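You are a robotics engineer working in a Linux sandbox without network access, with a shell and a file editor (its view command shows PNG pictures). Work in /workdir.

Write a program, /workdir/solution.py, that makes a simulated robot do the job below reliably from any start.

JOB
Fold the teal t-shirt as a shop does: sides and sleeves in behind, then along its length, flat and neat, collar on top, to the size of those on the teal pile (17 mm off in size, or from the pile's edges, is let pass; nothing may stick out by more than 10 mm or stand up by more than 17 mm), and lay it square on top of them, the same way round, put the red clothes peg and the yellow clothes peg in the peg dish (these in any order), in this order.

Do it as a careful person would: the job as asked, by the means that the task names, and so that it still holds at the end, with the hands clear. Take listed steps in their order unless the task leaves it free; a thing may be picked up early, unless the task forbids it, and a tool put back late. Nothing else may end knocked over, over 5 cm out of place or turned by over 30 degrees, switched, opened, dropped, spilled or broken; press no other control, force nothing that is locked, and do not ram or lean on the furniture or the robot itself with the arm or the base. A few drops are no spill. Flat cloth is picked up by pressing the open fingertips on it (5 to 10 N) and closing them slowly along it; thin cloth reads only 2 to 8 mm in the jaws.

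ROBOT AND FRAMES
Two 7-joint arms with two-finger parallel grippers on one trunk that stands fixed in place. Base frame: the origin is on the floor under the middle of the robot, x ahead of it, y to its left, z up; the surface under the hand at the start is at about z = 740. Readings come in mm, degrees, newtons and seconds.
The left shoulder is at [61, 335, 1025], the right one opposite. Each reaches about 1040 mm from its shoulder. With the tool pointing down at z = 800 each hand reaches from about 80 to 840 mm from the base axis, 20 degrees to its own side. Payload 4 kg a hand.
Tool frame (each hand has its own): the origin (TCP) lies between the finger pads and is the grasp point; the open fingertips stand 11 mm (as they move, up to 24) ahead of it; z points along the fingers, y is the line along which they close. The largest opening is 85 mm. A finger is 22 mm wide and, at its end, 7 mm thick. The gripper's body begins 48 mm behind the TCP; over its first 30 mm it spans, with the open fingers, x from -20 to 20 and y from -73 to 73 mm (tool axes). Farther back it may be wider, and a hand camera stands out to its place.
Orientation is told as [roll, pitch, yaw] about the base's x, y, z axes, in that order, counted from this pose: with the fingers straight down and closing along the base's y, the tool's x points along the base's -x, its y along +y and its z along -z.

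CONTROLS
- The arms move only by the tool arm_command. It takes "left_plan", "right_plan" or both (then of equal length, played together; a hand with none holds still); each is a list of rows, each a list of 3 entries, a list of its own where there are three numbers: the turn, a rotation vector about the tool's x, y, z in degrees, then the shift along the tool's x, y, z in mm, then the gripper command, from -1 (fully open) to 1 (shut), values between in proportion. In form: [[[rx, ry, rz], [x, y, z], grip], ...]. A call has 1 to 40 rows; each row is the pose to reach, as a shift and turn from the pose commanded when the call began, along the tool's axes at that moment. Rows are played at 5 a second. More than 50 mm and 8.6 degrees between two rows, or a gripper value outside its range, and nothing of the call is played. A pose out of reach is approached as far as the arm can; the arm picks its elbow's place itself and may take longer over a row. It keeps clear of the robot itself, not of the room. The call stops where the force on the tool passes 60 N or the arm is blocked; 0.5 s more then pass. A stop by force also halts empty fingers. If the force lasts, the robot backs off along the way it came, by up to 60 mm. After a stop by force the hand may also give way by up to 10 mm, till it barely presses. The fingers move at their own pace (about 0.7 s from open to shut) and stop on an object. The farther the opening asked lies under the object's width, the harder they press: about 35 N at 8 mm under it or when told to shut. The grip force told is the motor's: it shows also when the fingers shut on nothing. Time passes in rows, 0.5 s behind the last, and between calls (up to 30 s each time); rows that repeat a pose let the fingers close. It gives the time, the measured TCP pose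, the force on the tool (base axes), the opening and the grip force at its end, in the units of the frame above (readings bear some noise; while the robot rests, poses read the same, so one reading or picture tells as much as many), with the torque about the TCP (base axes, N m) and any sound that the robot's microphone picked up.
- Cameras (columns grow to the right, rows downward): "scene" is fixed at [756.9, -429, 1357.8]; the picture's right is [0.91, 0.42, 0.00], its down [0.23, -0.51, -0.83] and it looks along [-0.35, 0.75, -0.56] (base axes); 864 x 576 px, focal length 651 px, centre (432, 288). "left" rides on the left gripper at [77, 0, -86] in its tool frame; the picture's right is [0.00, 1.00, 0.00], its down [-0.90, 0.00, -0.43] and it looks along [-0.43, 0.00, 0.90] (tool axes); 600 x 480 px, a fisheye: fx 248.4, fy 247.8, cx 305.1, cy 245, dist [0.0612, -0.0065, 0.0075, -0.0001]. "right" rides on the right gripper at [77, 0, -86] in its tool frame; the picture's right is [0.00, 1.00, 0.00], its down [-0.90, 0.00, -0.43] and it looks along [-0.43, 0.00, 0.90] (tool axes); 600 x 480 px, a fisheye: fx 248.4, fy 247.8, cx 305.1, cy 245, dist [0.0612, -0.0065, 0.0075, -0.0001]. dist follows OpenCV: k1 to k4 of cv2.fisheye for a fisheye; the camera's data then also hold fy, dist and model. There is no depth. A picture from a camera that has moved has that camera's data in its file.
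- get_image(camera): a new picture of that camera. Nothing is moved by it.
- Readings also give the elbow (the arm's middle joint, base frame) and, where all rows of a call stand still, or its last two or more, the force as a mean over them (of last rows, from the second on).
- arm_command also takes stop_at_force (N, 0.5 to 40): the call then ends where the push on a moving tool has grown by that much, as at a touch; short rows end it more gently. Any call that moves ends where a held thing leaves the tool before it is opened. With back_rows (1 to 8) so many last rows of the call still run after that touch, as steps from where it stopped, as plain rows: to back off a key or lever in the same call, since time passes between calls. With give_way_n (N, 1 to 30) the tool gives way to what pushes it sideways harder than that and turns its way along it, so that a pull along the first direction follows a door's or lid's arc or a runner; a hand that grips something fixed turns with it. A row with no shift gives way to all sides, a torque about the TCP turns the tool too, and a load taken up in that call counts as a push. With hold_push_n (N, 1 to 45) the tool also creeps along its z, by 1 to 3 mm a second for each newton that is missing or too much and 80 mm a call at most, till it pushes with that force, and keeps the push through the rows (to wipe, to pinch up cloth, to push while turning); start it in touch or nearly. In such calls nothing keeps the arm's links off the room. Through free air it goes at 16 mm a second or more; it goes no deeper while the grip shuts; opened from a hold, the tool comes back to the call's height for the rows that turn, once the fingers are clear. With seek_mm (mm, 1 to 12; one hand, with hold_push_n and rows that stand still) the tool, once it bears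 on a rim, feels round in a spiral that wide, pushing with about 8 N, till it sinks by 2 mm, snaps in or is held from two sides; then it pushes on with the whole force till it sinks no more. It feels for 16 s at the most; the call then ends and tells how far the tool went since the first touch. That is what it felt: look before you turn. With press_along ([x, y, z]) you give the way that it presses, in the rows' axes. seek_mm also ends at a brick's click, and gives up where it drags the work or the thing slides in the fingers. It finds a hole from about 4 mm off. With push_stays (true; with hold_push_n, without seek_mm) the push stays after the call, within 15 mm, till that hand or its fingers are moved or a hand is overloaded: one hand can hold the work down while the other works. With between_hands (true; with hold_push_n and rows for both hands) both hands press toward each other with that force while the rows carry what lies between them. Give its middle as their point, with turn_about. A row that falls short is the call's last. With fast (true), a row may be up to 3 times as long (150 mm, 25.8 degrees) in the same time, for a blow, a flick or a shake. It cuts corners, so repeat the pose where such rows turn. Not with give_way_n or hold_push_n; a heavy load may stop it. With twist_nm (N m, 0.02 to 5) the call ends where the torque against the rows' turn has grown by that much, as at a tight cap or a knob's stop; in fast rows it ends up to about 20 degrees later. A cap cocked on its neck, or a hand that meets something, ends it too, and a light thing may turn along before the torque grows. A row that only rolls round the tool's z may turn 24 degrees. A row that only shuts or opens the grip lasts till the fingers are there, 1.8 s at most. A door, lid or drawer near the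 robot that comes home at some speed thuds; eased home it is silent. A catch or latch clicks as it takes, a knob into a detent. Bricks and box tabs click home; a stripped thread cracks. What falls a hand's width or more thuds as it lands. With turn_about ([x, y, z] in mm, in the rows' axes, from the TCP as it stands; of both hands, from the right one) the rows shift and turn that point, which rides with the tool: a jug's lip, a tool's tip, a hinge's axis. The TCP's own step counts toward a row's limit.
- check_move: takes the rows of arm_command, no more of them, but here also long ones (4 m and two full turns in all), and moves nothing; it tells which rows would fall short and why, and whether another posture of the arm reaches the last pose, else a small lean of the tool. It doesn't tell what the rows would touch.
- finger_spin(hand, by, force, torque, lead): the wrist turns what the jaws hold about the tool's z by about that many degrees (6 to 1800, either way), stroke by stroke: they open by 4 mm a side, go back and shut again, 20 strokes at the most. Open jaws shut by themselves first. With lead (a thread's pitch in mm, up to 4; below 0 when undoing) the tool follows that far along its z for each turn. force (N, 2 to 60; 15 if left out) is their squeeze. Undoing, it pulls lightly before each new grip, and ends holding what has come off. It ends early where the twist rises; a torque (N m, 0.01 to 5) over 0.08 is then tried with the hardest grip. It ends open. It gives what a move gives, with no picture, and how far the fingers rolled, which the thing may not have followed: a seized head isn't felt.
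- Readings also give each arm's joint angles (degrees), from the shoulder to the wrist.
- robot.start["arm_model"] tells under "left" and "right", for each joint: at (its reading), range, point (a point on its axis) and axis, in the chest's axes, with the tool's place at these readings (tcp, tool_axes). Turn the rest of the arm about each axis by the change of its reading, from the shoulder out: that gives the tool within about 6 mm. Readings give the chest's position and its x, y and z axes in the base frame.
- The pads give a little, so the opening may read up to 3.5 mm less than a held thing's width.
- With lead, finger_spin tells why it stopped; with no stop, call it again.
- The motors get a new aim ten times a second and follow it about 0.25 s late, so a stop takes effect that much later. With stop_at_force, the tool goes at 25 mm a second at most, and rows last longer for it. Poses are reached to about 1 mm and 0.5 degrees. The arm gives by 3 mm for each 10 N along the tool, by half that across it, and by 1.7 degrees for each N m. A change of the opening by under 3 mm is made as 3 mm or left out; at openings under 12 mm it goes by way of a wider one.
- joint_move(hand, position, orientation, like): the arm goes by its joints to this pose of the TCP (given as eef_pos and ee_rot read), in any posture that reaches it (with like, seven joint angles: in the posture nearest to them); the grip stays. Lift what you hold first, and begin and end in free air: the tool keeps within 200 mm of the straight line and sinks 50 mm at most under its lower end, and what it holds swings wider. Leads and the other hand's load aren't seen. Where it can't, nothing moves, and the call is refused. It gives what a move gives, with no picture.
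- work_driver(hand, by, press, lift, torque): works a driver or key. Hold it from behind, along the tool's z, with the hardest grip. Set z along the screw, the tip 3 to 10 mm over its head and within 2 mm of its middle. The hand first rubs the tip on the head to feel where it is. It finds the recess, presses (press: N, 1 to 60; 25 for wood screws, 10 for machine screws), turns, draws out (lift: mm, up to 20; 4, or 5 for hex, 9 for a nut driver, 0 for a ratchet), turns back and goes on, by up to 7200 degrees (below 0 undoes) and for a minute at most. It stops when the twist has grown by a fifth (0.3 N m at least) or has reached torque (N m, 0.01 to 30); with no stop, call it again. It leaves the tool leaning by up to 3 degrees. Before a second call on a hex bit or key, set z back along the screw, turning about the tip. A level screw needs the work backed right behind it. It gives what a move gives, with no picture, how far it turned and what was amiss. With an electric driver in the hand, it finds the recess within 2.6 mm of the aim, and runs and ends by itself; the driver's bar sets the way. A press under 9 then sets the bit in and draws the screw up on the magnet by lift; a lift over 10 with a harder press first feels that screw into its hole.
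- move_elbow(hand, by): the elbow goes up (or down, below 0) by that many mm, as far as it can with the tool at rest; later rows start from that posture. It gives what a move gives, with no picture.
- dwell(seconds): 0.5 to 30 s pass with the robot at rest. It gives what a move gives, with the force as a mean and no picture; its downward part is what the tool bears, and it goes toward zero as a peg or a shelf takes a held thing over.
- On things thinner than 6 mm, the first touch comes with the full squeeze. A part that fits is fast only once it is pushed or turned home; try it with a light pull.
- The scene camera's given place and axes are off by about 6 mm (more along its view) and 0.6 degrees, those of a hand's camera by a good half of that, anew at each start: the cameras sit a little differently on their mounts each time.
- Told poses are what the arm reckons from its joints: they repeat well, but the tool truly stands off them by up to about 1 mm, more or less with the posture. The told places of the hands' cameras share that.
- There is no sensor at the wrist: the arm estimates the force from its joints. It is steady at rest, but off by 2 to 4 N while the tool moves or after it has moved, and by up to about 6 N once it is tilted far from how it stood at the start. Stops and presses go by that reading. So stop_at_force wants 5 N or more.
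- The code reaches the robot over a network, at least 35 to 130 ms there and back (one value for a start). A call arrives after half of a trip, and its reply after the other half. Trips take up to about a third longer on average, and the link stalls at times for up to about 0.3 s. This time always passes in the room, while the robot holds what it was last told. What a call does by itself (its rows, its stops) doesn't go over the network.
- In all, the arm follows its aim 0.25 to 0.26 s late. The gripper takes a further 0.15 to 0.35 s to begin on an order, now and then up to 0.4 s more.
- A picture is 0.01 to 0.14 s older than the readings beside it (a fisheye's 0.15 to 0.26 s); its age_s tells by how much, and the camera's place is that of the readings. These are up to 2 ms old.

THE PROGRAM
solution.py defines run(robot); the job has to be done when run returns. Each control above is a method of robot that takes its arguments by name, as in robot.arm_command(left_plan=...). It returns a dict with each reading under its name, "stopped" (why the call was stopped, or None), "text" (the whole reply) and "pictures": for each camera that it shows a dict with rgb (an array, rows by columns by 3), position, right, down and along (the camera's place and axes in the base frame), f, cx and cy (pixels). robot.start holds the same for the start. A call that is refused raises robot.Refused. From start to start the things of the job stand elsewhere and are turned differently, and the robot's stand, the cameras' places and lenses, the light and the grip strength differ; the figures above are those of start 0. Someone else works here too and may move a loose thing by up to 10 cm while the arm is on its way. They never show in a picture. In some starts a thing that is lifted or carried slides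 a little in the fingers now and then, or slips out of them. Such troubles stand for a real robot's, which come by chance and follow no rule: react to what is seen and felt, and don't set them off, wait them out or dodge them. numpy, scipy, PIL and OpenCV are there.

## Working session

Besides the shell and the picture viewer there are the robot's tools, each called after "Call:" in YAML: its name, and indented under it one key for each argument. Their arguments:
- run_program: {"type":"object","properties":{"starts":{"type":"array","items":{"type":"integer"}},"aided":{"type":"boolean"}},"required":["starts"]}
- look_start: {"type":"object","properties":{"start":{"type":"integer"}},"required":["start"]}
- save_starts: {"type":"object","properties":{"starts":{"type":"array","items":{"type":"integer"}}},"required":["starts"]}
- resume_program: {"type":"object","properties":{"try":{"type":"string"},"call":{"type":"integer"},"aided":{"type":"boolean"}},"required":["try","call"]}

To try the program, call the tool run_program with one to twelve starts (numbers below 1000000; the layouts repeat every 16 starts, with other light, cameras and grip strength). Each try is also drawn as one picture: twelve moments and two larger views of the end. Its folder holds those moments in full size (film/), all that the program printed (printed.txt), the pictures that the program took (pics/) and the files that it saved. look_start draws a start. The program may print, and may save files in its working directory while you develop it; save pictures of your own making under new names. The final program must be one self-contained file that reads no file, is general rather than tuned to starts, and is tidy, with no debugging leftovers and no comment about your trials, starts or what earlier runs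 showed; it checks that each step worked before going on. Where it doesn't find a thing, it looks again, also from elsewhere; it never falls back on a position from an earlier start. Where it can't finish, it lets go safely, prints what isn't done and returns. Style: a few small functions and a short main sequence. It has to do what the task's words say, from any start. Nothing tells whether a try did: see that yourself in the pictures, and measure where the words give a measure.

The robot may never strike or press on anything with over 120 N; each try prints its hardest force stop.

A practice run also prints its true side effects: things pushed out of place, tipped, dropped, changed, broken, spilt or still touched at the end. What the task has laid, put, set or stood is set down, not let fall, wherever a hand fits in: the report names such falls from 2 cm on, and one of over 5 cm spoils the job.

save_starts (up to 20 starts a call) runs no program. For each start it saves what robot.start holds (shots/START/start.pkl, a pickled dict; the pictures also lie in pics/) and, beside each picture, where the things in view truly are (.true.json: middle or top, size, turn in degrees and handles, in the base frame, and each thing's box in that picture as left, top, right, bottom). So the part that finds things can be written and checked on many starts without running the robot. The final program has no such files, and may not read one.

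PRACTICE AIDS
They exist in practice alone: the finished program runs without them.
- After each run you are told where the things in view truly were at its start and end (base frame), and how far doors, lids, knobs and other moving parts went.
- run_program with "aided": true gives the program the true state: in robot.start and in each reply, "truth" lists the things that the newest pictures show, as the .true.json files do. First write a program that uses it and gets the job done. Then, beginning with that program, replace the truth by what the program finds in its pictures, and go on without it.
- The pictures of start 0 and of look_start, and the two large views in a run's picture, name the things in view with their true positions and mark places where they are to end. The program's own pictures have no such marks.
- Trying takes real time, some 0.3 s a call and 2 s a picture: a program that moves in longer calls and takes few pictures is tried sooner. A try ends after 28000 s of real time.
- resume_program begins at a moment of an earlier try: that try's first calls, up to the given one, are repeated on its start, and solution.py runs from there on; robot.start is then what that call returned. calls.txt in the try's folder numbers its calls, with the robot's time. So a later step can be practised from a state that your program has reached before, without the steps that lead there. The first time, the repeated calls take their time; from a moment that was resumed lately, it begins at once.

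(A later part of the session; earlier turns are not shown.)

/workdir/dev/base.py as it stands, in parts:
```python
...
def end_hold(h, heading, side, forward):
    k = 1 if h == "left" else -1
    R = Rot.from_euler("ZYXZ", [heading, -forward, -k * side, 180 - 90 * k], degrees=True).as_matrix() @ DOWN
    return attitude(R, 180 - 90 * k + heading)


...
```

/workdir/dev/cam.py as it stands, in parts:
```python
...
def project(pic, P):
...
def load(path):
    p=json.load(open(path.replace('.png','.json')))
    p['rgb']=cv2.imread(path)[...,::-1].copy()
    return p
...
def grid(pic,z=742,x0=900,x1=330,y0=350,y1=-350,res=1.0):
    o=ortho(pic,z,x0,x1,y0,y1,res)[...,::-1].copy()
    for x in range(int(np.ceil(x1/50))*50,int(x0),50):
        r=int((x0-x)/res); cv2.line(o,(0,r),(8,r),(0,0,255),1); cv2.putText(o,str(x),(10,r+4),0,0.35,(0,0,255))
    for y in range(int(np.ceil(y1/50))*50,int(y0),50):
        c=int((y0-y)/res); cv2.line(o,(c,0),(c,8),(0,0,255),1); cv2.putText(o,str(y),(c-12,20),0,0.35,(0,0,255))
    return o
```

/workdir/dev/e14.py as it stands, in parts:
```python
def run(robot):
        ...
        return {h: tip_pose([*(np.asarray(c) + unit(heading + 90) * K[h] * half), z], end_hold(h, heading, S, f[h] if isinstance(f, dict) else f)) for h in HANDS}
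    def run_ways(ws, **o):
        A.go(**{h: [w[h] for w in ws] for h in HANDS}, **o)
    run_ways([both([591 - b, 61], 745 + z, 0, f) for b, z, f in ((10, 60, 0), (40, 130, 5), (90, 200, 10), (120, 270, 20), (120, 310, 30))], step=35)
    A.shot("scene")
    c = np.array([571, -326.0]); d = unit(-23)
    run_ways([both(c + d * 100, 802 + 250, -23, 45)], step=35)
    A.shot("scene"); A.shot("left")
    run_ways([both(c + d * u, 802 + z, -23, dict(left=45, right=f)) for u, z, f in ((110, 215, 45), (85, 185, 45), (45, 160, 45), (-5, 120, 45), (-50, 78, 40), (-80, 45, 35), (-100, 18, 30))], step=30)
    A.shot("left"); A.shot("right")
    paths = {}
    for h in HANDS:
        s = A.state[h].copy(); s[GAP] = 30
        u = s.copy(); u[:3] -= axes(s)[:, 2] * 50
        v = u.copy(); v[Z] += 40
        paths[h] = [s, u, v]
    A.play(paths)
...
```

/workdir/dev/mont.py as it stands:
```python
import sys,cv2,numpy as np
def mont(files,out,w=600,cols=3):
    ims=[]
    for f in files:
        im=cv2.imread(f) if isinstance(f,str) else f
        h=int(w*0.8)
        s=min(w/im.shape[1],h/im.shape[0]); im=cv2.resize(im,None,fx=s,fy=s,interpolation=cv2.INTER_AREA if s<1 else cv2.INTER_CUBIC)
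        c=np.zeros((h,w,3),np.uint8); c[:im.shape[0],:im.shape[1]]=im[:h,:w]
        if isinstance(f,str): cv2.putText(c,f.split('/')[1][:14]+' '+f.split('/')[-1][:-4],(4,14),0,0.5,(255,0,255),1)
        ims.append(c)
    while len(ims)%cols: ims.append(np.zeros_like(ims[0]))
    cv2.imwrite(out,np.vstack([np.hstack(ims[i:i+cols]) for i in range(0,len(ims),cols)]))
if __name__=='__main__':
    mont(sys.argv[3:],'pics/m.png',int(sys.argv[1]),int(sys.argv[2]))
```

View /workdir/pics/m.png

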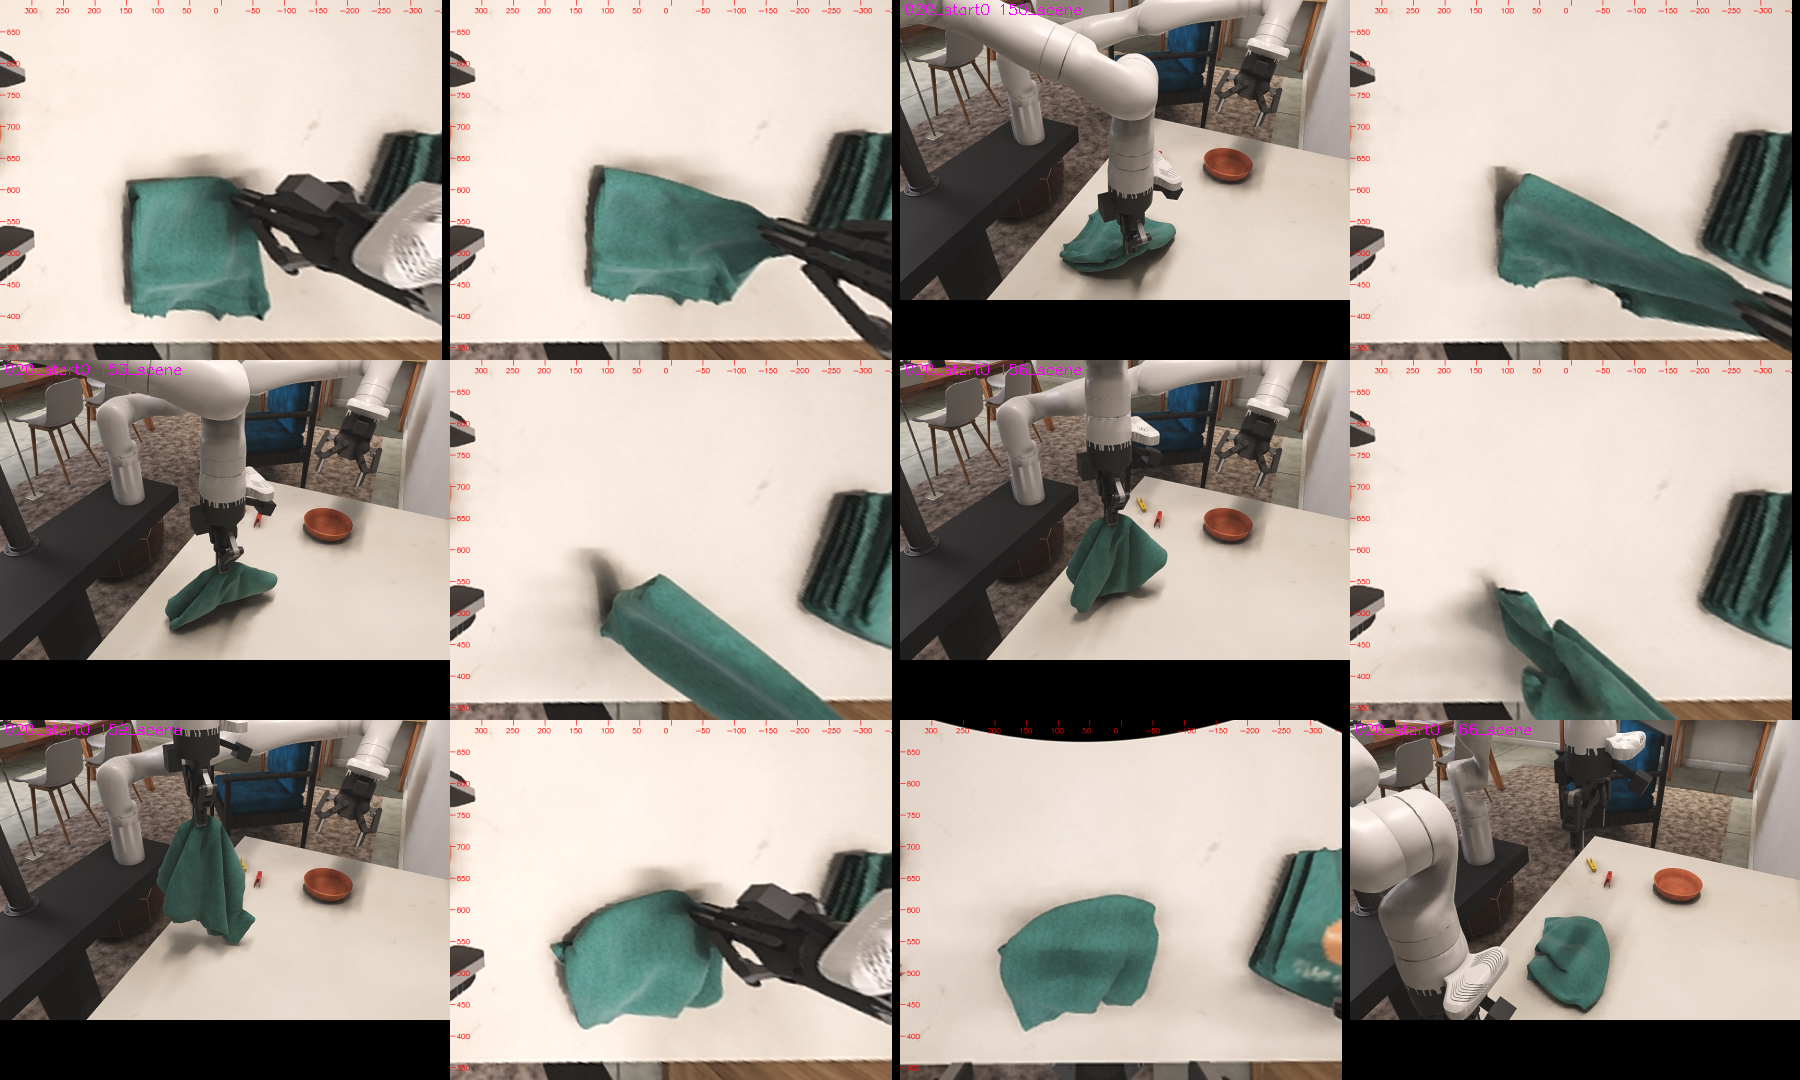

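```bash
cd /workdir && python - <<'E'
s=open('dev/base.py').read()
s=s.replace('''R = Rot.from_euler("ZYXZ", [heading, -forward, -k * side, 180 - 90 * k], degrees=True).as_matrix() @ DOWN''','''R = (Rot.from_euler("ZYX", [heading, -forward, -k * side], degrees=True) * Rot.from_euler("z", 180 - 90 * k, degrees=True)).as_matrix() @ DOWN''')
open('dev/base.py','w').write(s)
E
cat > dev/dry.py <<'E'
import sys,pickle,runpy,os,numpy as np
from scipy.spatial.transform import Rotation as Rot
DOWN=np.diag([-1.,1,-1])
SH={"left":np.array([60.,333,1025]),"right":np.array([60.,-333,1025])}
class Fake:
    class Refused(Exception): pass
    def __init__(s,n=0):
        s.start=pickle.load(open(f'/workdir/shots/{n}/start.pkl','rb'))
        s.r=dict(s.start); s.n=0
        for h in SH:
            s.r[h+'_ee_rot']=[0,0,180]; s.r[h+'_joint angles']=[0]*7
        s.start=dict(s.r)
    def arm_command(s,left_plan=None,right_plan=None,**o):
        s.n+=1
        for h,plan in (("left",left_plan),("right",right_plan)):
            if plan is None: continue
            p0=np.array(s.r[h+'_eef_pos']); R0=Rot.from_euler('xyz',s.r[h+'_ee_rot'],degrees=True).as_matrix()@DOWN
            worst=None
            for rot,sh,g in plan:
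                p=p0+R0@sh; R=R0@Rot.from_rotvec(rot,degrees=True).as_matrix()
                arm=p-309.5*R[:,2]-SH[h]; d=np.linalg.norm(arm)
                if not 270<d<724: worst=(p.round(),round(d))
                else:
                    al=arm/d; up=np.array([0,0,1.])-al[2]*al; b=np.arccos((d*d+314.4**2-420.8**2)/(2*d*314.4))
                    j6=np.degrees(np.arccos((np.cos(b)*al-np.sin(b)*up/np.linalg.norm(up))@R[:,2]))
                    if j6>113: worst=(p.round(),'j6',round(j6))
            if worst: print('call',s.n,h,'reach',worst)
            s.r[h+'_eef_pos']=p.tolist(); s.r[h+'_ee_rot']=Rot.from_matrix(R@DOWN).as_euler('xyz',degrees=True).tolist()
            s.r[h+'_grip_width']=max(3,(1-g)*42.5)
        s.r.update(stopped=None,text='',clock=s.r['clock']+0.5+0.2*len(left_plan or right_plan))
        return dict(s.r)
    def get_image(s,camera): return dict(s.r,pictures=s.start['pictures'],truth=[])
    def dwell(s,seconds): return dict(s.r)
if __name__=='__main__':
    os.chdir('/tmp'); f=Fake(); runpy.run_path('/workdir/solution.py')['run'](f); print('dry ok',f.n,'calls',round(f.r['clock']),'s')
E
cat dev/base.py dev/e14.py > solution.py; python dev/dry.py
```

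```text
call 6 right reach (array([ 436., -363.,  838.]), 234)
call 7 right reach (array([ 406., -379.,  915.]), 246)
call 8 right reach (array([ 406., -379.,  957.]), 269)
dry ok 10 calls 25 s
```

```bash
cd /workdir && sed -i 's/((110, 215, 45), (85, 185, 45), (45, 160, 45), (-5, 120, 45), (-50, 78, 40), (-80, 45, 35), (-100, 18, 30))/((110, 215, 40), (85, 185, 35), (45, 160, 30), (-5, 120, 25), (-50, 78, 20), (-80, 45, 15), (-100, 14, 12))/' dev/e14.py; cat dev/base.py dev/e14.py > solution.py; python dev/dry.py
```

```text
dry ok 10 calls 25 s
```

Call:
resume_program:
  try: "017_start0"
  call: 99
  aided: true

```text
start 0: the program ran to its end; ended at 256 s after 18 calls; force stops 0; side effects: none; picture: runs/022_start0/film.png
truly, at the start (base frame, mm): teal t-shirt middle [601.0, -22.0, 766.0], its own corners (two of the hem, then the upper outer ends) [[615.0, -34.0, 741.0], [604.0, 31.0, 741.0], [597.0, 73.0, 745.0], [636.0, -114.0, 741.0]], the middle of its top edge [642.0, 86.0, 741.0], 24% lying open; clothes peg middle [497.0, 387.0, 747.0], turned -79.0 degrees; dish top [694.0, 419.0, 747.0], turned -52.0 degrees; clothes peg middle [419.0, 441.0, 747.0], turned 128.0 degrees
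truly, at the end (base frame, mm): teal t-shirt middle [555.0, -320.0, 815.0], its own corners (two of the hem, then the upper outer ends) [[603.0, -416.0, 811.0], [656.0, -278.0, 812.0], [608.0, -304.0, 808.0], [574.0, -378.0, 813.0]], the middle of its top edge [669.0, -351.0, 804.0], 31% lying open; clothes peg middle [497.0, 387.0, 747.0], turned -79.0 degrees; dish top [694.0, 419.0, 747.0], turned -52.0 degrees; clothes peg middle [419.0, 441.0, 747.0], turned 128.0 degrees; folded teal t-shirt middle [571.0, -326.0, 792.0], turned -113.0 degrees; folded teal t-shirt middle [576.0, -321.0, 771.0], turned -112.0 degrees; folded teal t-shirt middle [568.0, -323.0, 750.0], turned -115.0 degrees
```

```bash
cd /workdir && grep -v shot runs/022_start0/log.txt | cut -c1-220|tail -30; python - <<'E'
import sys,glob; sys.path.insert(0,'dev')
from mont import mont
mont(sorted(glob.glob('runs/022_start0/pics/*.png'))[1:],'pics/m.png',600,3)
E
```

```text
{'left': {'yaw': np.float64(90.0), 'lean': array([  0., -32.])}, 'right': {'yaw': np.float64(270.0), 'lean': array([ 0., 32.])}}
  227.8 left rows 16 at [560.5, 230.7, 899.6, 90.1, -0.1, -32.2, 44.0] err 0.7 F [2.7, 0.7, -2.8] j [-23, 41, -26, 90, -19, 56, 104] real 3.4
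  227.8 right rows 16 at [560.6, -109.1, 899.8, 269.9, -0.0, 31.8, 44.8] err 0.6 F [0.3, -0.8, -0.7] j [4, 38, -4, 90, -37, 54, 106] real 3.4
  228.9 left rows 3 at [591.1, 145.7, 799.4, 90.1, -0.3, -32.2, 44.0] err 1.0 F [0.6, -0.3, -2.4] j [-12, 53, -25, 87, -18, 42, 101] real 3.2
  228.9 right rows 3 at [592.3, -25.0, 798.8, 270.0, -0.2, 31.7, 44.8] err 1.5 F [-0.1, -0.6, -0.4] j [12, 52, -5, 83, -40, 44, 105] real 3.2
  231.1 left rows 5 at [590.9, 147.0, 771.4, 90.0, -0.2, -32.3, 6.5] err 4.1 F [-1.6, 0.5, 5.0] j [-13, 56, -26, 88, -18, 39, 102] real 21.1
  231.1 right rows 5 at [593.1, -25.3, 773.4, 269.8, 0.3, 32.1, 6.0] err 6.4 F [-1.6, -0.7, 8.4] j [11, 55, -7, 84, -41, 40, 107] real 21.1
width 6.5 6.0
  234.4 left rows 13 at [461.4, 147.6, 1072.7, 81.1, 26.3, -33.6, 6.5] err 0.7 F [1.7, 0.2, -3.4] j [-40, 0, -42, 117, -49, 43, 127] real 28.1
  234.4 right rows 13 at [460.1, -25.6, 1066.4, 278.7, 26.1, 33.2, 5.5] err 6.4 F [0.7, -0.5, -4.1] j [20, 4, -8, 114, -36, 27, 99] real 28.1
  238.6 left rows 14 at [684.6, -279.0, 1068.7, 53.7, 22.6, -47.9, 6.0] err 2.4 F [4.0, 0.8, -5.4] j [29, 54, -23, 42, -8, 38, 95] real 26.5
  238.6 right rows 14 at [615.9, -438.6, 1069.1, 260.8, 50.8, 17.0, 5.2] err 2.7 F [0.9, -1.6, -2.7] j [-17, 16, 17, 110, -76, 44, 166] real 26.5
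  243.3 left rows 16 at [499.4, -201.2, 831.0, 53.6, 22.7, -48.1, 6.0] err 0.5 F [3.4, -0.1, -2.0] j [19, 57, -38, 104, -6, -22, 105] real 44.5
  243.3 right rows 16 at [443.8, -364.9, 839.9, 250.8, 23.4, 25.3, 5.2] err 4.7 F [1.6, -1.4, 4.2] j [-19, 30, 17, 132, -76, 44, 173] real 44.5
  246.3 left rows 4 at [482.9, -165.3, 900.6, 53.7, 22.7, -48.0, 30.0] err 0.7 F [2.3, 0.3, -3.8] j [14, 46, -40, 111, -6, -17, 101] real 24.7
  246.3 right rows 4 at [422.7, -385.0, 918.7, 250.2, 23.0, 25.3, 30.0] err 1.6 F [-1.0, -2.0, -2.4] j [-19, 17, 22, 128, -56, 52, 153] real 24.7
  249.0 left rows 6 at [450.3, 49.8, 1000.3, 53.4, -0.0, -20.2, 30.5] err 0.5 F [2.0, 0.0, -3.2] j [0, 23, -34, 94, -6, 56, 99] real 3.2
  249.0 right rows 6 at [422.6, -385.2, 1000.6, 250.3, 22.9, 25.5, 30.0] err 1.1 F [-0.1, -1.5, -2.4] j [-16, 7, 23, 120, -44, 61, 134] real 3.2
  252.3 right rows 14 at [539.1, -325.7, 1101.7, 179.6, 0.3, -0.2, 85.2] err 1.9 F [-1.4, 0.1, 0.4] j [18, 24, 30, 68, -12, 90, 9] real 3.6
   truth {'own_corners': [[603.0, -416.0, 811.0], [656.0, -278.0, 812.0], [608.0, -304.0, 808.0], [574.0, -378.0, 813.0]], 'neck': [669.0, -351.0, 804.0], 'lies_open': 0.31, 'top_z': 834.0, 'corners': [[696.0, -286.0, 80
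  255.8 left rows 10 at [520.1, -41.0, 900.8, 90.0, 0.1, -60.0, 84.8] err 1.3 F [2.3, 0.0, -3.3] j [-18, 60, -52, 100, -39, 25, 115] real 2.6
```

View /workdir/pics/m.png

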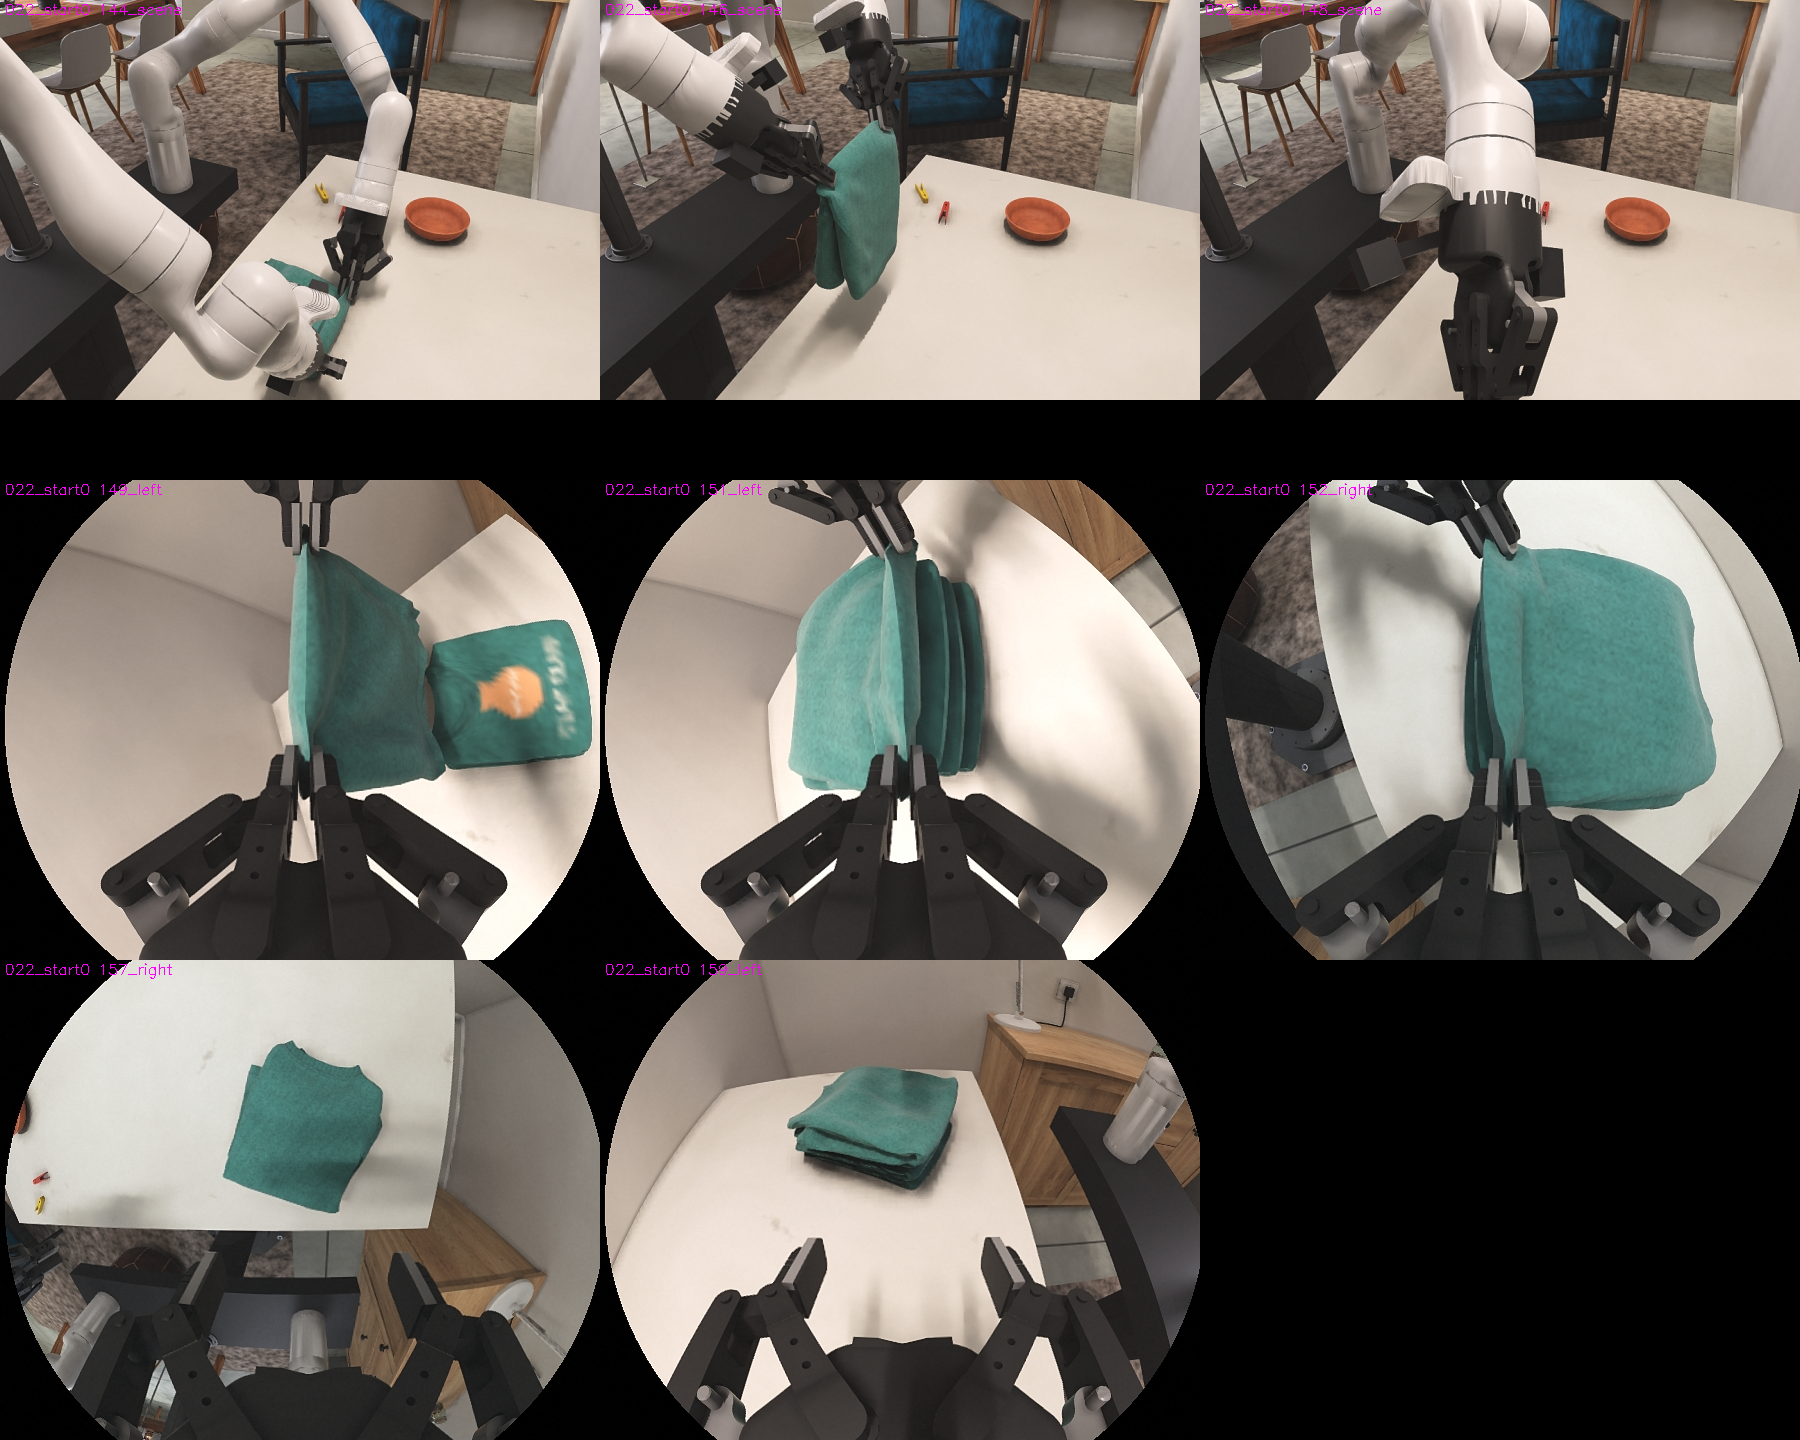

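```bash
cd /workdir && python - <<'E'
import sys; sys.path.insert(0,'dev')
from cam import *
p=load('runs/022_start0/pics/157_right.png')
o=grid(p,815,760,380,-130,-520,0.5)
a=np.radians(-23); d=np.array([np.cos(a),np.sin(a)]); l=np.array([-d[1],d[0]]); c=np.array([571,-326])
P=[c+d*u*114.5+l*v*94.5 for u,v in ((1,1),(1,-1),(-1,-1),(-1,1))]
cv2.polylines(o,[np.array([[(-130-q[1])*2,(760-q[0])*2] for q in P],np.int32)],True,(0,0,255),1)
q=cv2.resize(cv2.imread('runs/022_start0/pics/159_left.png')[70:260,160:380],None,fx=4,fy=4,interpolation=cv2.INTER_CUBIC)
cv2.imwrite('pics/m.png',np.hstack([o,q]))
E
grep truth runs/022_start0/log.txt
```

```text
   truth {'own_corners': [[603.0, -416.0, 811.0], [656.0, -278.0, 812.0], [608.0, -304.0, 808.0], [574.0, -378.0, 813.0]], 'neck': [669.0, -351.0, 804.0], 'lies_open': 0.31, 'top_z': 834.0, 'corners': [[696.0, -286.0, 806.0], [499.0, -194.0, 824.0], [436.0, -375.0, 820.0], [629.0, -440.0, 810.0]]}
```

View /workdir/pics/m.png

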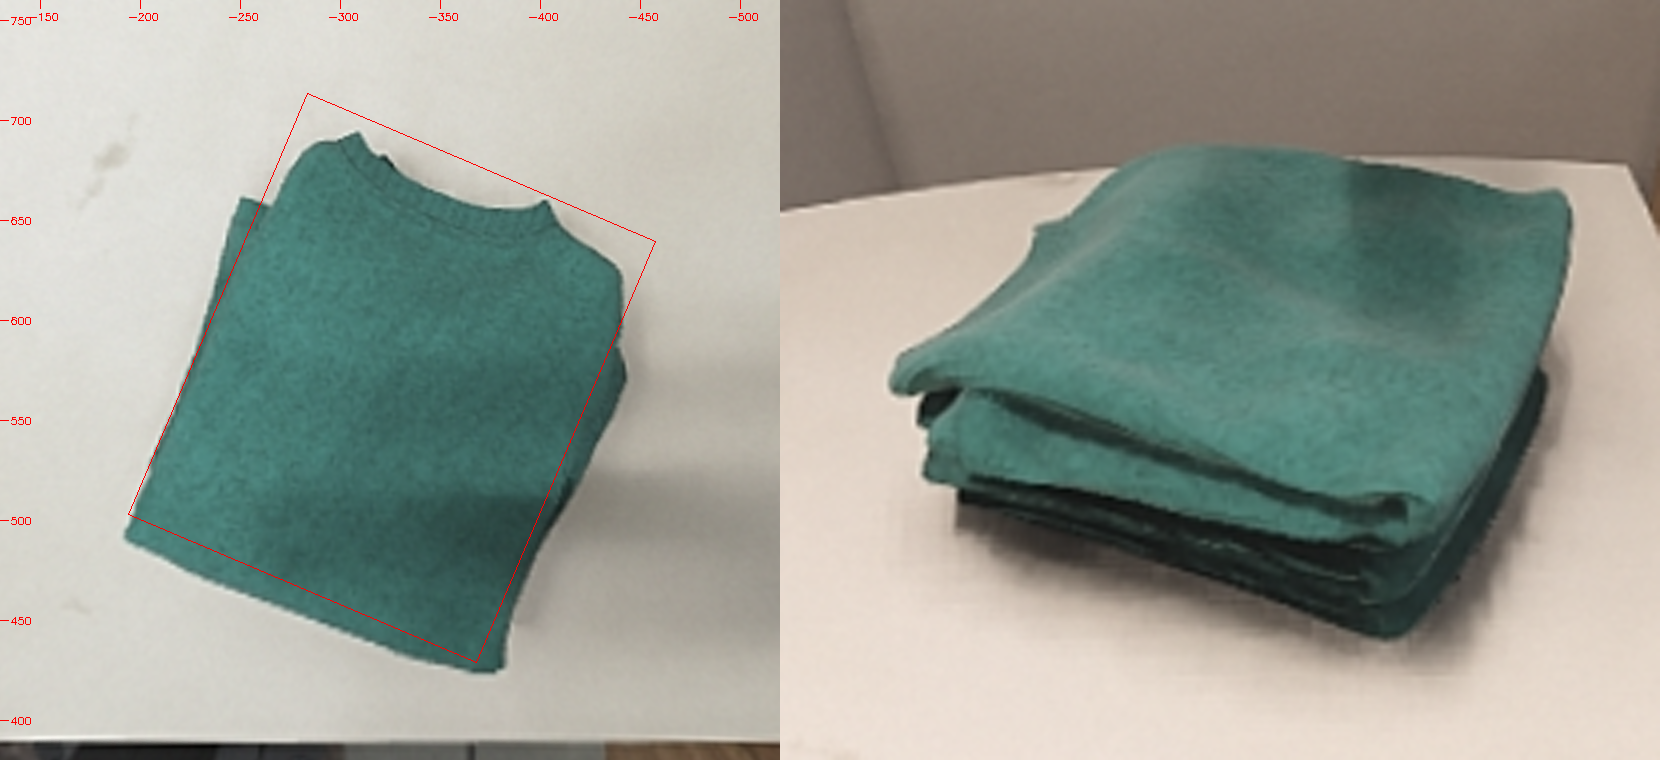

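```bash
cd /workdir && for r in 006_start0 007_start0 012_start0 016_start0; do echo "== $r"; awk '/^def run/{f=1} f' runs/$r/solution.py; done; cat dev/mont.py; python - <<'E'
import pickle
s=pickle.load(open('shots/0/start.pkl','rb'))
print([k for k in s]); print({k:v for k,v in s['pictures']['left'].items() if k!='rgb'})
E
```

```text
== 006_start0
def run(robot):
    A = Arms(robot)
    print("t0", time.time())
    s = shirt_truth(robot.start)
    c = np.array(s["centre"]); n = np.array(s["own_corners"][3])
    A.go(right=dict(p=[n[0], n[1], 900], yaw=180), left=dict(p=[450, 400, 1000], yaw=180))
    pinch(A, {"right": (n[:2], 180)}, gap=50, press=0)
    y0 = c[1] + 280
    A.go(right=[dict(z=900), dict(p=[500, y0 - 120, 1280], lean=[30, 30])], left=dict(p=[400, 500, 1000]))
    A.shot("scene"); tr(A)
    A.go(right=[dict(p=[500, y0 - 120, 1200]), dict(p=[520, y0 - 300, 900], lean=[0, 0]), dict(p=[520, y0 - 450, 800])])
    A.go(left=dict(p=[450, y0 - 150, 1050]))
    A.shot("left"); tr(A)
    print("t1", time.time())
== 007_start0
def run(robot):
    A = Arms(robot)
    s = shirt_truth(robot.start)
    n = np.array(s["own_corners"][2])
    pinch(A, {"left": (n[:2] + [0, -20], 180)}, gap=40, press=0)
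    A.go(left=[dict(z=900), dict(p=[640, 200, 1200], lean=[20, 0])], right=[dict(z=900), dict(p=[640, -190, 1200], lean=[20, 0])], hold=3)
    A.shot("scene"); tr(A)
    A.go(left=[dict(p=[780, 200, 1050]), dict(p=[480, 200, 790], lean=[0, 0]), dict(p=[420, 200, 772])], right=[dict(p=[780, -190, 1050]), dict(p=[480, -190, 790], lean=[0, 0]), dict(p=[420, -190, 772])])
    A.go(left=[dict(gap=40), {}, {}, dict(z=850), dict(p=[530, 20, 1100], gap=85)], right=[dict(gap=40), {}, {}, dict(z=850), dict(p=[400, -400, 1000])])
    A.shot("left"); tr(A)
    A.shot("scene")
== 012_start0
def run(robot):
    V = variant("e6b")
    A = Arms(robot)
    A.shot("left")
    s = tr(A)
    r, l = np.array(s["own_corners"][0][:2]), np.array(s["own_corners"][1][:2])
    u = (l - r) / np.linalg.norm(l - r); v = np.array([-u[1], u[0]])
    yaw = 180 + np.degrees(np.arctan2(-u[0], u[1]))
    A.go(left=dict(xy=l, z=900, gap=30, lean=[25,0]), right=dict(xy=r, z=900, gap=30, lean=[25,0]))
    pinch2(A, {"left": (l - 16 * u + 14 * v, yaw), "right": (r + 16 * u + 14 * v, yaw)}, gap=28, press=0)
    w = 146; yc = 60
    def both(x, z, lean=0, **k):
        return dict(p=[x, yc + w, z], lean=[lean, 0], yaw=180, **k), dict(p=[x, yc - w, z], lean=[lean, 0], yaw=180, **k)
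    def go(*ws, **k):
        A.go(left=[w[0] for w in ws], right=[w[1] for w in ws], **k)
    go(both(620, 950), both(480, 1260, 20), hold=2)
    if V == 0:
        go(both(480, 1330, 20), both(480, 1230, 20), both(480, 1330, 20), both(480, 1230, 20), both(480, 1330, 20), both(480, 1230, 20), fast=True, step=140)
    go(both(340, 1220, 20), hold=3)
    A.shot("scene"); tr(A)
    go(both(370, 1185, 20), both(720, 820, 20), both(790, 772, 25))
    go(both(790, 772, 25, gap=30), both(790, 772, 25, gap=30), both(800, 850, 25))
    A.go(left=dict(p=[540, 60, 1100], gap=85, lean=[0, 0]), right=dict(p=[400, -400, 1000], lean=[0, 0]))
    A.shot("left"); tr(A)
    log(time.time())
== 016_start0
def run(robot):
    A = Arms(robot)
    A.go(left=dict(p=[600, 300, 950], lean=[0, 0]))
    fold(A, "right", [772, -80], [790, 62 - 38], rise=0.45)
    A.go(right=dict(p=[600, -200, 950], lean=[0, 0]))
    top(A)
    A.go(left=dict(p=[700, 250, 880], lean=[20, 0]), right=dict(p=[700, -130, 880], lean=[25, 0]))
    fold2(A, {"left": np.array([798, 62 + 86]), "right": np.array([798, 62 - 86])}, {"left": [455, 62 + 82], "right": [455, 62 - 82]},
          {"left": 165, "right": 195}, {"left": [24, -6.5], "right": [24, 6.5]}, {"left": [48, -13], "right": [48, 13]}, n=14)
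    A.go(left=dict(p=[500, 250, 900], lean=[0, 0], yaw=180), right=dict(p=[500, -250, 900], lean=[0, 0], yaw=180))
    top(A); A.shot("scene")
import sys,cv2,numpy as np
def mont(files,out,w=600,cols=3):
    ims=[]
    for f in files:
        im=cv2.imread(f) if isinstance(f,str) else f
        h=int(w*0.8)
        s=min(w/im.shape[1],h/im.shape[0]); im=cv2.resize(im,None,fx=s,fy=s,interpolation=cv2.INTER_AREA if s<1 else cv2.INTER_CUBIC)
        c=np.zeros((h,w,3),np.uint8); c[:im.shape[0],:im.shape[1]]=im[:h,:w]
        if isinstance(f,str): cv2.putText(c,f.split('/')[1][:14]+' '+f.split('/')[-1][:-4],(4,14),0,0.5,(255,0,255),1)
        ims.append(c)
    while len(ims)%cols: ims.append(np.zeros_like(ims[0]))
    cv2.imwrite(out,np.vstack([np.hstack(ims[i:i+cols]) for i in range(0,len(ims),cols)]))
if __name__=='__main__':
    mont(sys.argv[3:],'pics/m.png',int(sys.argv[1]),int(sys.argv[2]))
['stopped', 'text', 'clock', 'left_eef_pos', 'left_ee_rot', 'left_force', 'left_wrist_torque', 'left_grip_width', 'left_finger_force', 'left_joint angles', 'left_elbow', 'right_eef_pos', 'right_ee_rot', 'right_force', 'right_wrist_torque', 'right_grip_width', 'right_finger_force', 'right_joint angles', 'right_elbow', 'chest position', 'chest axes', 'pictures', 'arm_model']
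{'position': array([ 313.7,  491.3, 1191. ]), 'right': array([2.e-04, 1.e+00, 8.e-04]), 'down': array([ 9.044e-01, -5.000e-04,  4.267e-01]), 'along': array([ 4.267e-01,  5.000e-04, -9.044e-01]), 'f': 248.4, 'cx': 305.1, 'cy': 245.0, 'fy': 247.8, 'dist': array([ 0.0612, -0.0065,  0.0075, -0.0001]), 'model': 'fisheye', 'age_s': 0.202}
```

```bash
cd /workdir && python - <<'E'
import sys,glob; sys.path.insert(0,'dev')
from cam import *; from mont import mont
out=[]
for r in ('006_start0','006_start2','006_start7','007_start0','012_start0','016_start0'):
    fs=[f for f in sorted(glob.glob(f'runs/{r}/pics/*.png')) if 'scene' not in f]
    L=[]
    for f in fs:
        p=load(f)
        if p['position'][2]>1050 and p['along'][2]<-0.85 and not f.split('/')[-1].startswith('000'): L.append(grid(p,x0=950,x1=250,y0=400,y1=-400))
    out+=L[-2:] if r in('007_start0','016_start0') else L[-1:]
mont(out,'pics/m.png',450,4)
E
```

```text
(no output)
```

View /workdir/pics/m.png

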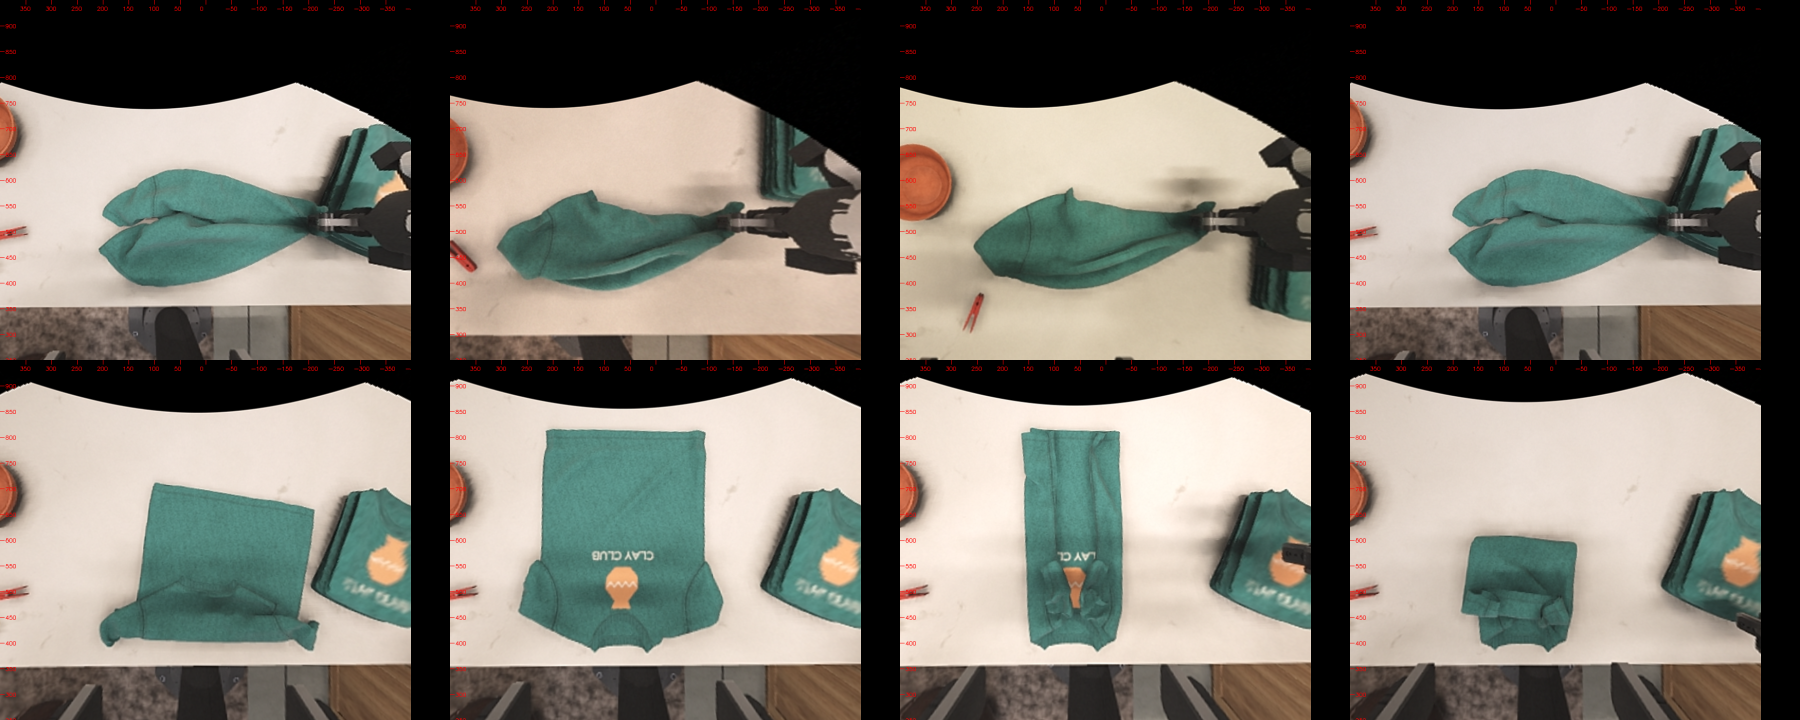

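```bash
cd /workdir && for r in 014_start0 015_start0; do echo "== $r"; awk '/^def run/{f=1} f' runs/$r/solution.py; done; python - <<'E'
import sys,glob,json; sys.path.insert(0,'dev')
from cam import *
for i in range(16):
    p=load(f'shots/{i}/pics/000_left.png'); q=load(f'shots/{i}/pics/000_right.png')
    th=json.load(open(f'shots/{i}/pics/000_scene.true.json'))['things']
    def col(pic,P,r=1):
        u,v=project(pic,P).round().astype(int)
        if not(0<=u<600 and 0<=v<480): return None
        return np.median(pic['rgb'][v-r:v+r+1,u-r:u+r+1].reshape(-1,3),0).astype(int).tolist()
    s=[t for t in th if t['name']=='teal t-shirt'][0]
    out=[col(q,s['centre'],4), col(q,np.add(s['centre'],[0,170,-25]),4)]
    for t in th:
        if t['name']=='clothes peg': out.append(col(p,np.add(t['centre'],[0,0,6])))
    for t in th:
        if t['name']=='dish': out.append(col(p,t['top'],3))
    print(i,out)
E
```

```text
== 014_start0
def run(robot):
    A = Arms(robot)
    fold(A, "left", [775, 214], [775, 2 * 158 - 214])
    top(A)
    fold(A, "left", [475, 250], [475, 2 * 164 - 250])
    top(A)
    A.go(left=dict(p=[450, 400, 1000]))
    fold(A, "right", [480, -120], [480, -2 * 40 + 120])
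    A.go(right=dict(p=[450, -350, 1000], lean=[0, 0]))
    t = top(A)
    A.go(left=dict(p=[450, 400, 1000]))
    c = np.array(t["own_corners"][0][:2])
    fold(A, "right", c + [-14, 8], [797, -2 * 34 + 92])
    A.go(right=dict(p=[450, -350, 1000], lean=[0, 0]))
    top(A); A.shot("scene")
    A.go(left=dict(p=[795, 62, 860], lean=[20, 0], gap=28))
    fold(A, "left", [797, 62], [2 * 620 - 797, 62], n=12, end=20, shot="scene")
    top(A); A.shot("scene")
== 015_start0
def run(robot):
    A = Arms(robot)
    A.shot("left"); t = tr(A)
    r, l = np.array(t["own_corners"][0][:2]), np.array(t["own_corners"][1][:2])
    fold(A, "left", l + [-12, -10], [800, 62 + 38], rise=0.45)
    A.go(left=dict(p=[600, 300, 950], lean=[0, 0]))
    fold(A, "right", r + [-12, 10], [800, 62 - 38], rise=0.45)
    A.go(right=dict(p=[600, -200, 950], lean=[0, 0]))
    top(A); A.shot("scene")
    A.go(left=dict(p=[700, 250, 850], lean=[25, 0], gap=28), right=dict(p=[700, -130, 850], lean=[25, 0], gap=28))
    for name, dl, ll, lr in (("par", (180, 180), (25, 0), (25, 0)), ("yaw30", (150, 210), (26, -15), (26, 15)), ("yaw45", (135, 225), (25, -25), (25, 25)), ("side", (90, 270), (0, -25), (0, 25)), ("side2", (270, 90), (0, -25), (0, 25))):
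        for sp in (220, 190, 160, 130, 100):
            x = 640 if "side" in name else 720
            tx = check(A, left=[x, 62 + sp / 2, 780, dl[0], *ll, 28], right=[x, 62 - sp / 2, 780, dl[1], *lr, 28])
            log(name, sp, tx[:230].replace("\n", " | "))
0 [[101, 169, 161], [255, 255, 255], [232, 150, 140], [243, 223, 161], [221, 127, 86]]
1 [[110, 179, 155], [255, 255, 255], [255, 200, 186], [255, 246, 176], [240, 139, 90]]
2 [[81, 131, 124], [244, 236, 227], [203, 101, 90], [237, 195, 117], [186, 91, 62]]
3 [[68, 112, 101], [251, 254, 239], [210, 107, 96], [227, 202, 103], [188, 108, 73]]
4 [[91, 161, 158], [251, 255, 251], [196, 123, 116], [255, 248, 210], [195, 112, 80]]
5 [[64, 112, 102], [209, 206, 191], [75, 49, 46], [144, 123, 60], [175, 99, 71]]
6 [[61, 109, 102], [230, 228, 214], [188, 75, 63], [233, 203, 83], [153, 85, 61]]
7 [[74, 125, 113], [226, 225, 215], [203, 91, 76], [250, 229, 185], [218, 119, 75]]
8 [[68, 119, 114], [212, 211, 201], [81, 48, 46], [162, 143, 80], [119, 65, 48]]
9 [[72, 119, 110], [230, 221, 210], [180, 96, 88], [233, 198, 86], [195, 103, 75]]
10 [[90, 151, 139], [243, 241, 231], [231, 135, 121], [226, 203, 119], [220, 132, 89]]
11 [[78, 139, 139], [226, 229, 228], [181, 105, 103], [204, 186, 127], [203, 121, 90]]
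12 [[82, 137, 126], [237, 227, 215], [255, 232, 223], [244, 227, 158], [140, 140, 135]]
13 [[70, 112, 95], [232, 220, 197], [217, 109, 85], [232, 210, 124], [219, 129, 77]]
14 [[72, 132, 130], [208, 213, 210], [235, 147, 143], [244, 222, 140], [226, 136, 101]]
15 [[74, 120, 106], [219, 209, 190], [195, 87, 73], [232, 196, 93], [202, 108, 72]]
```

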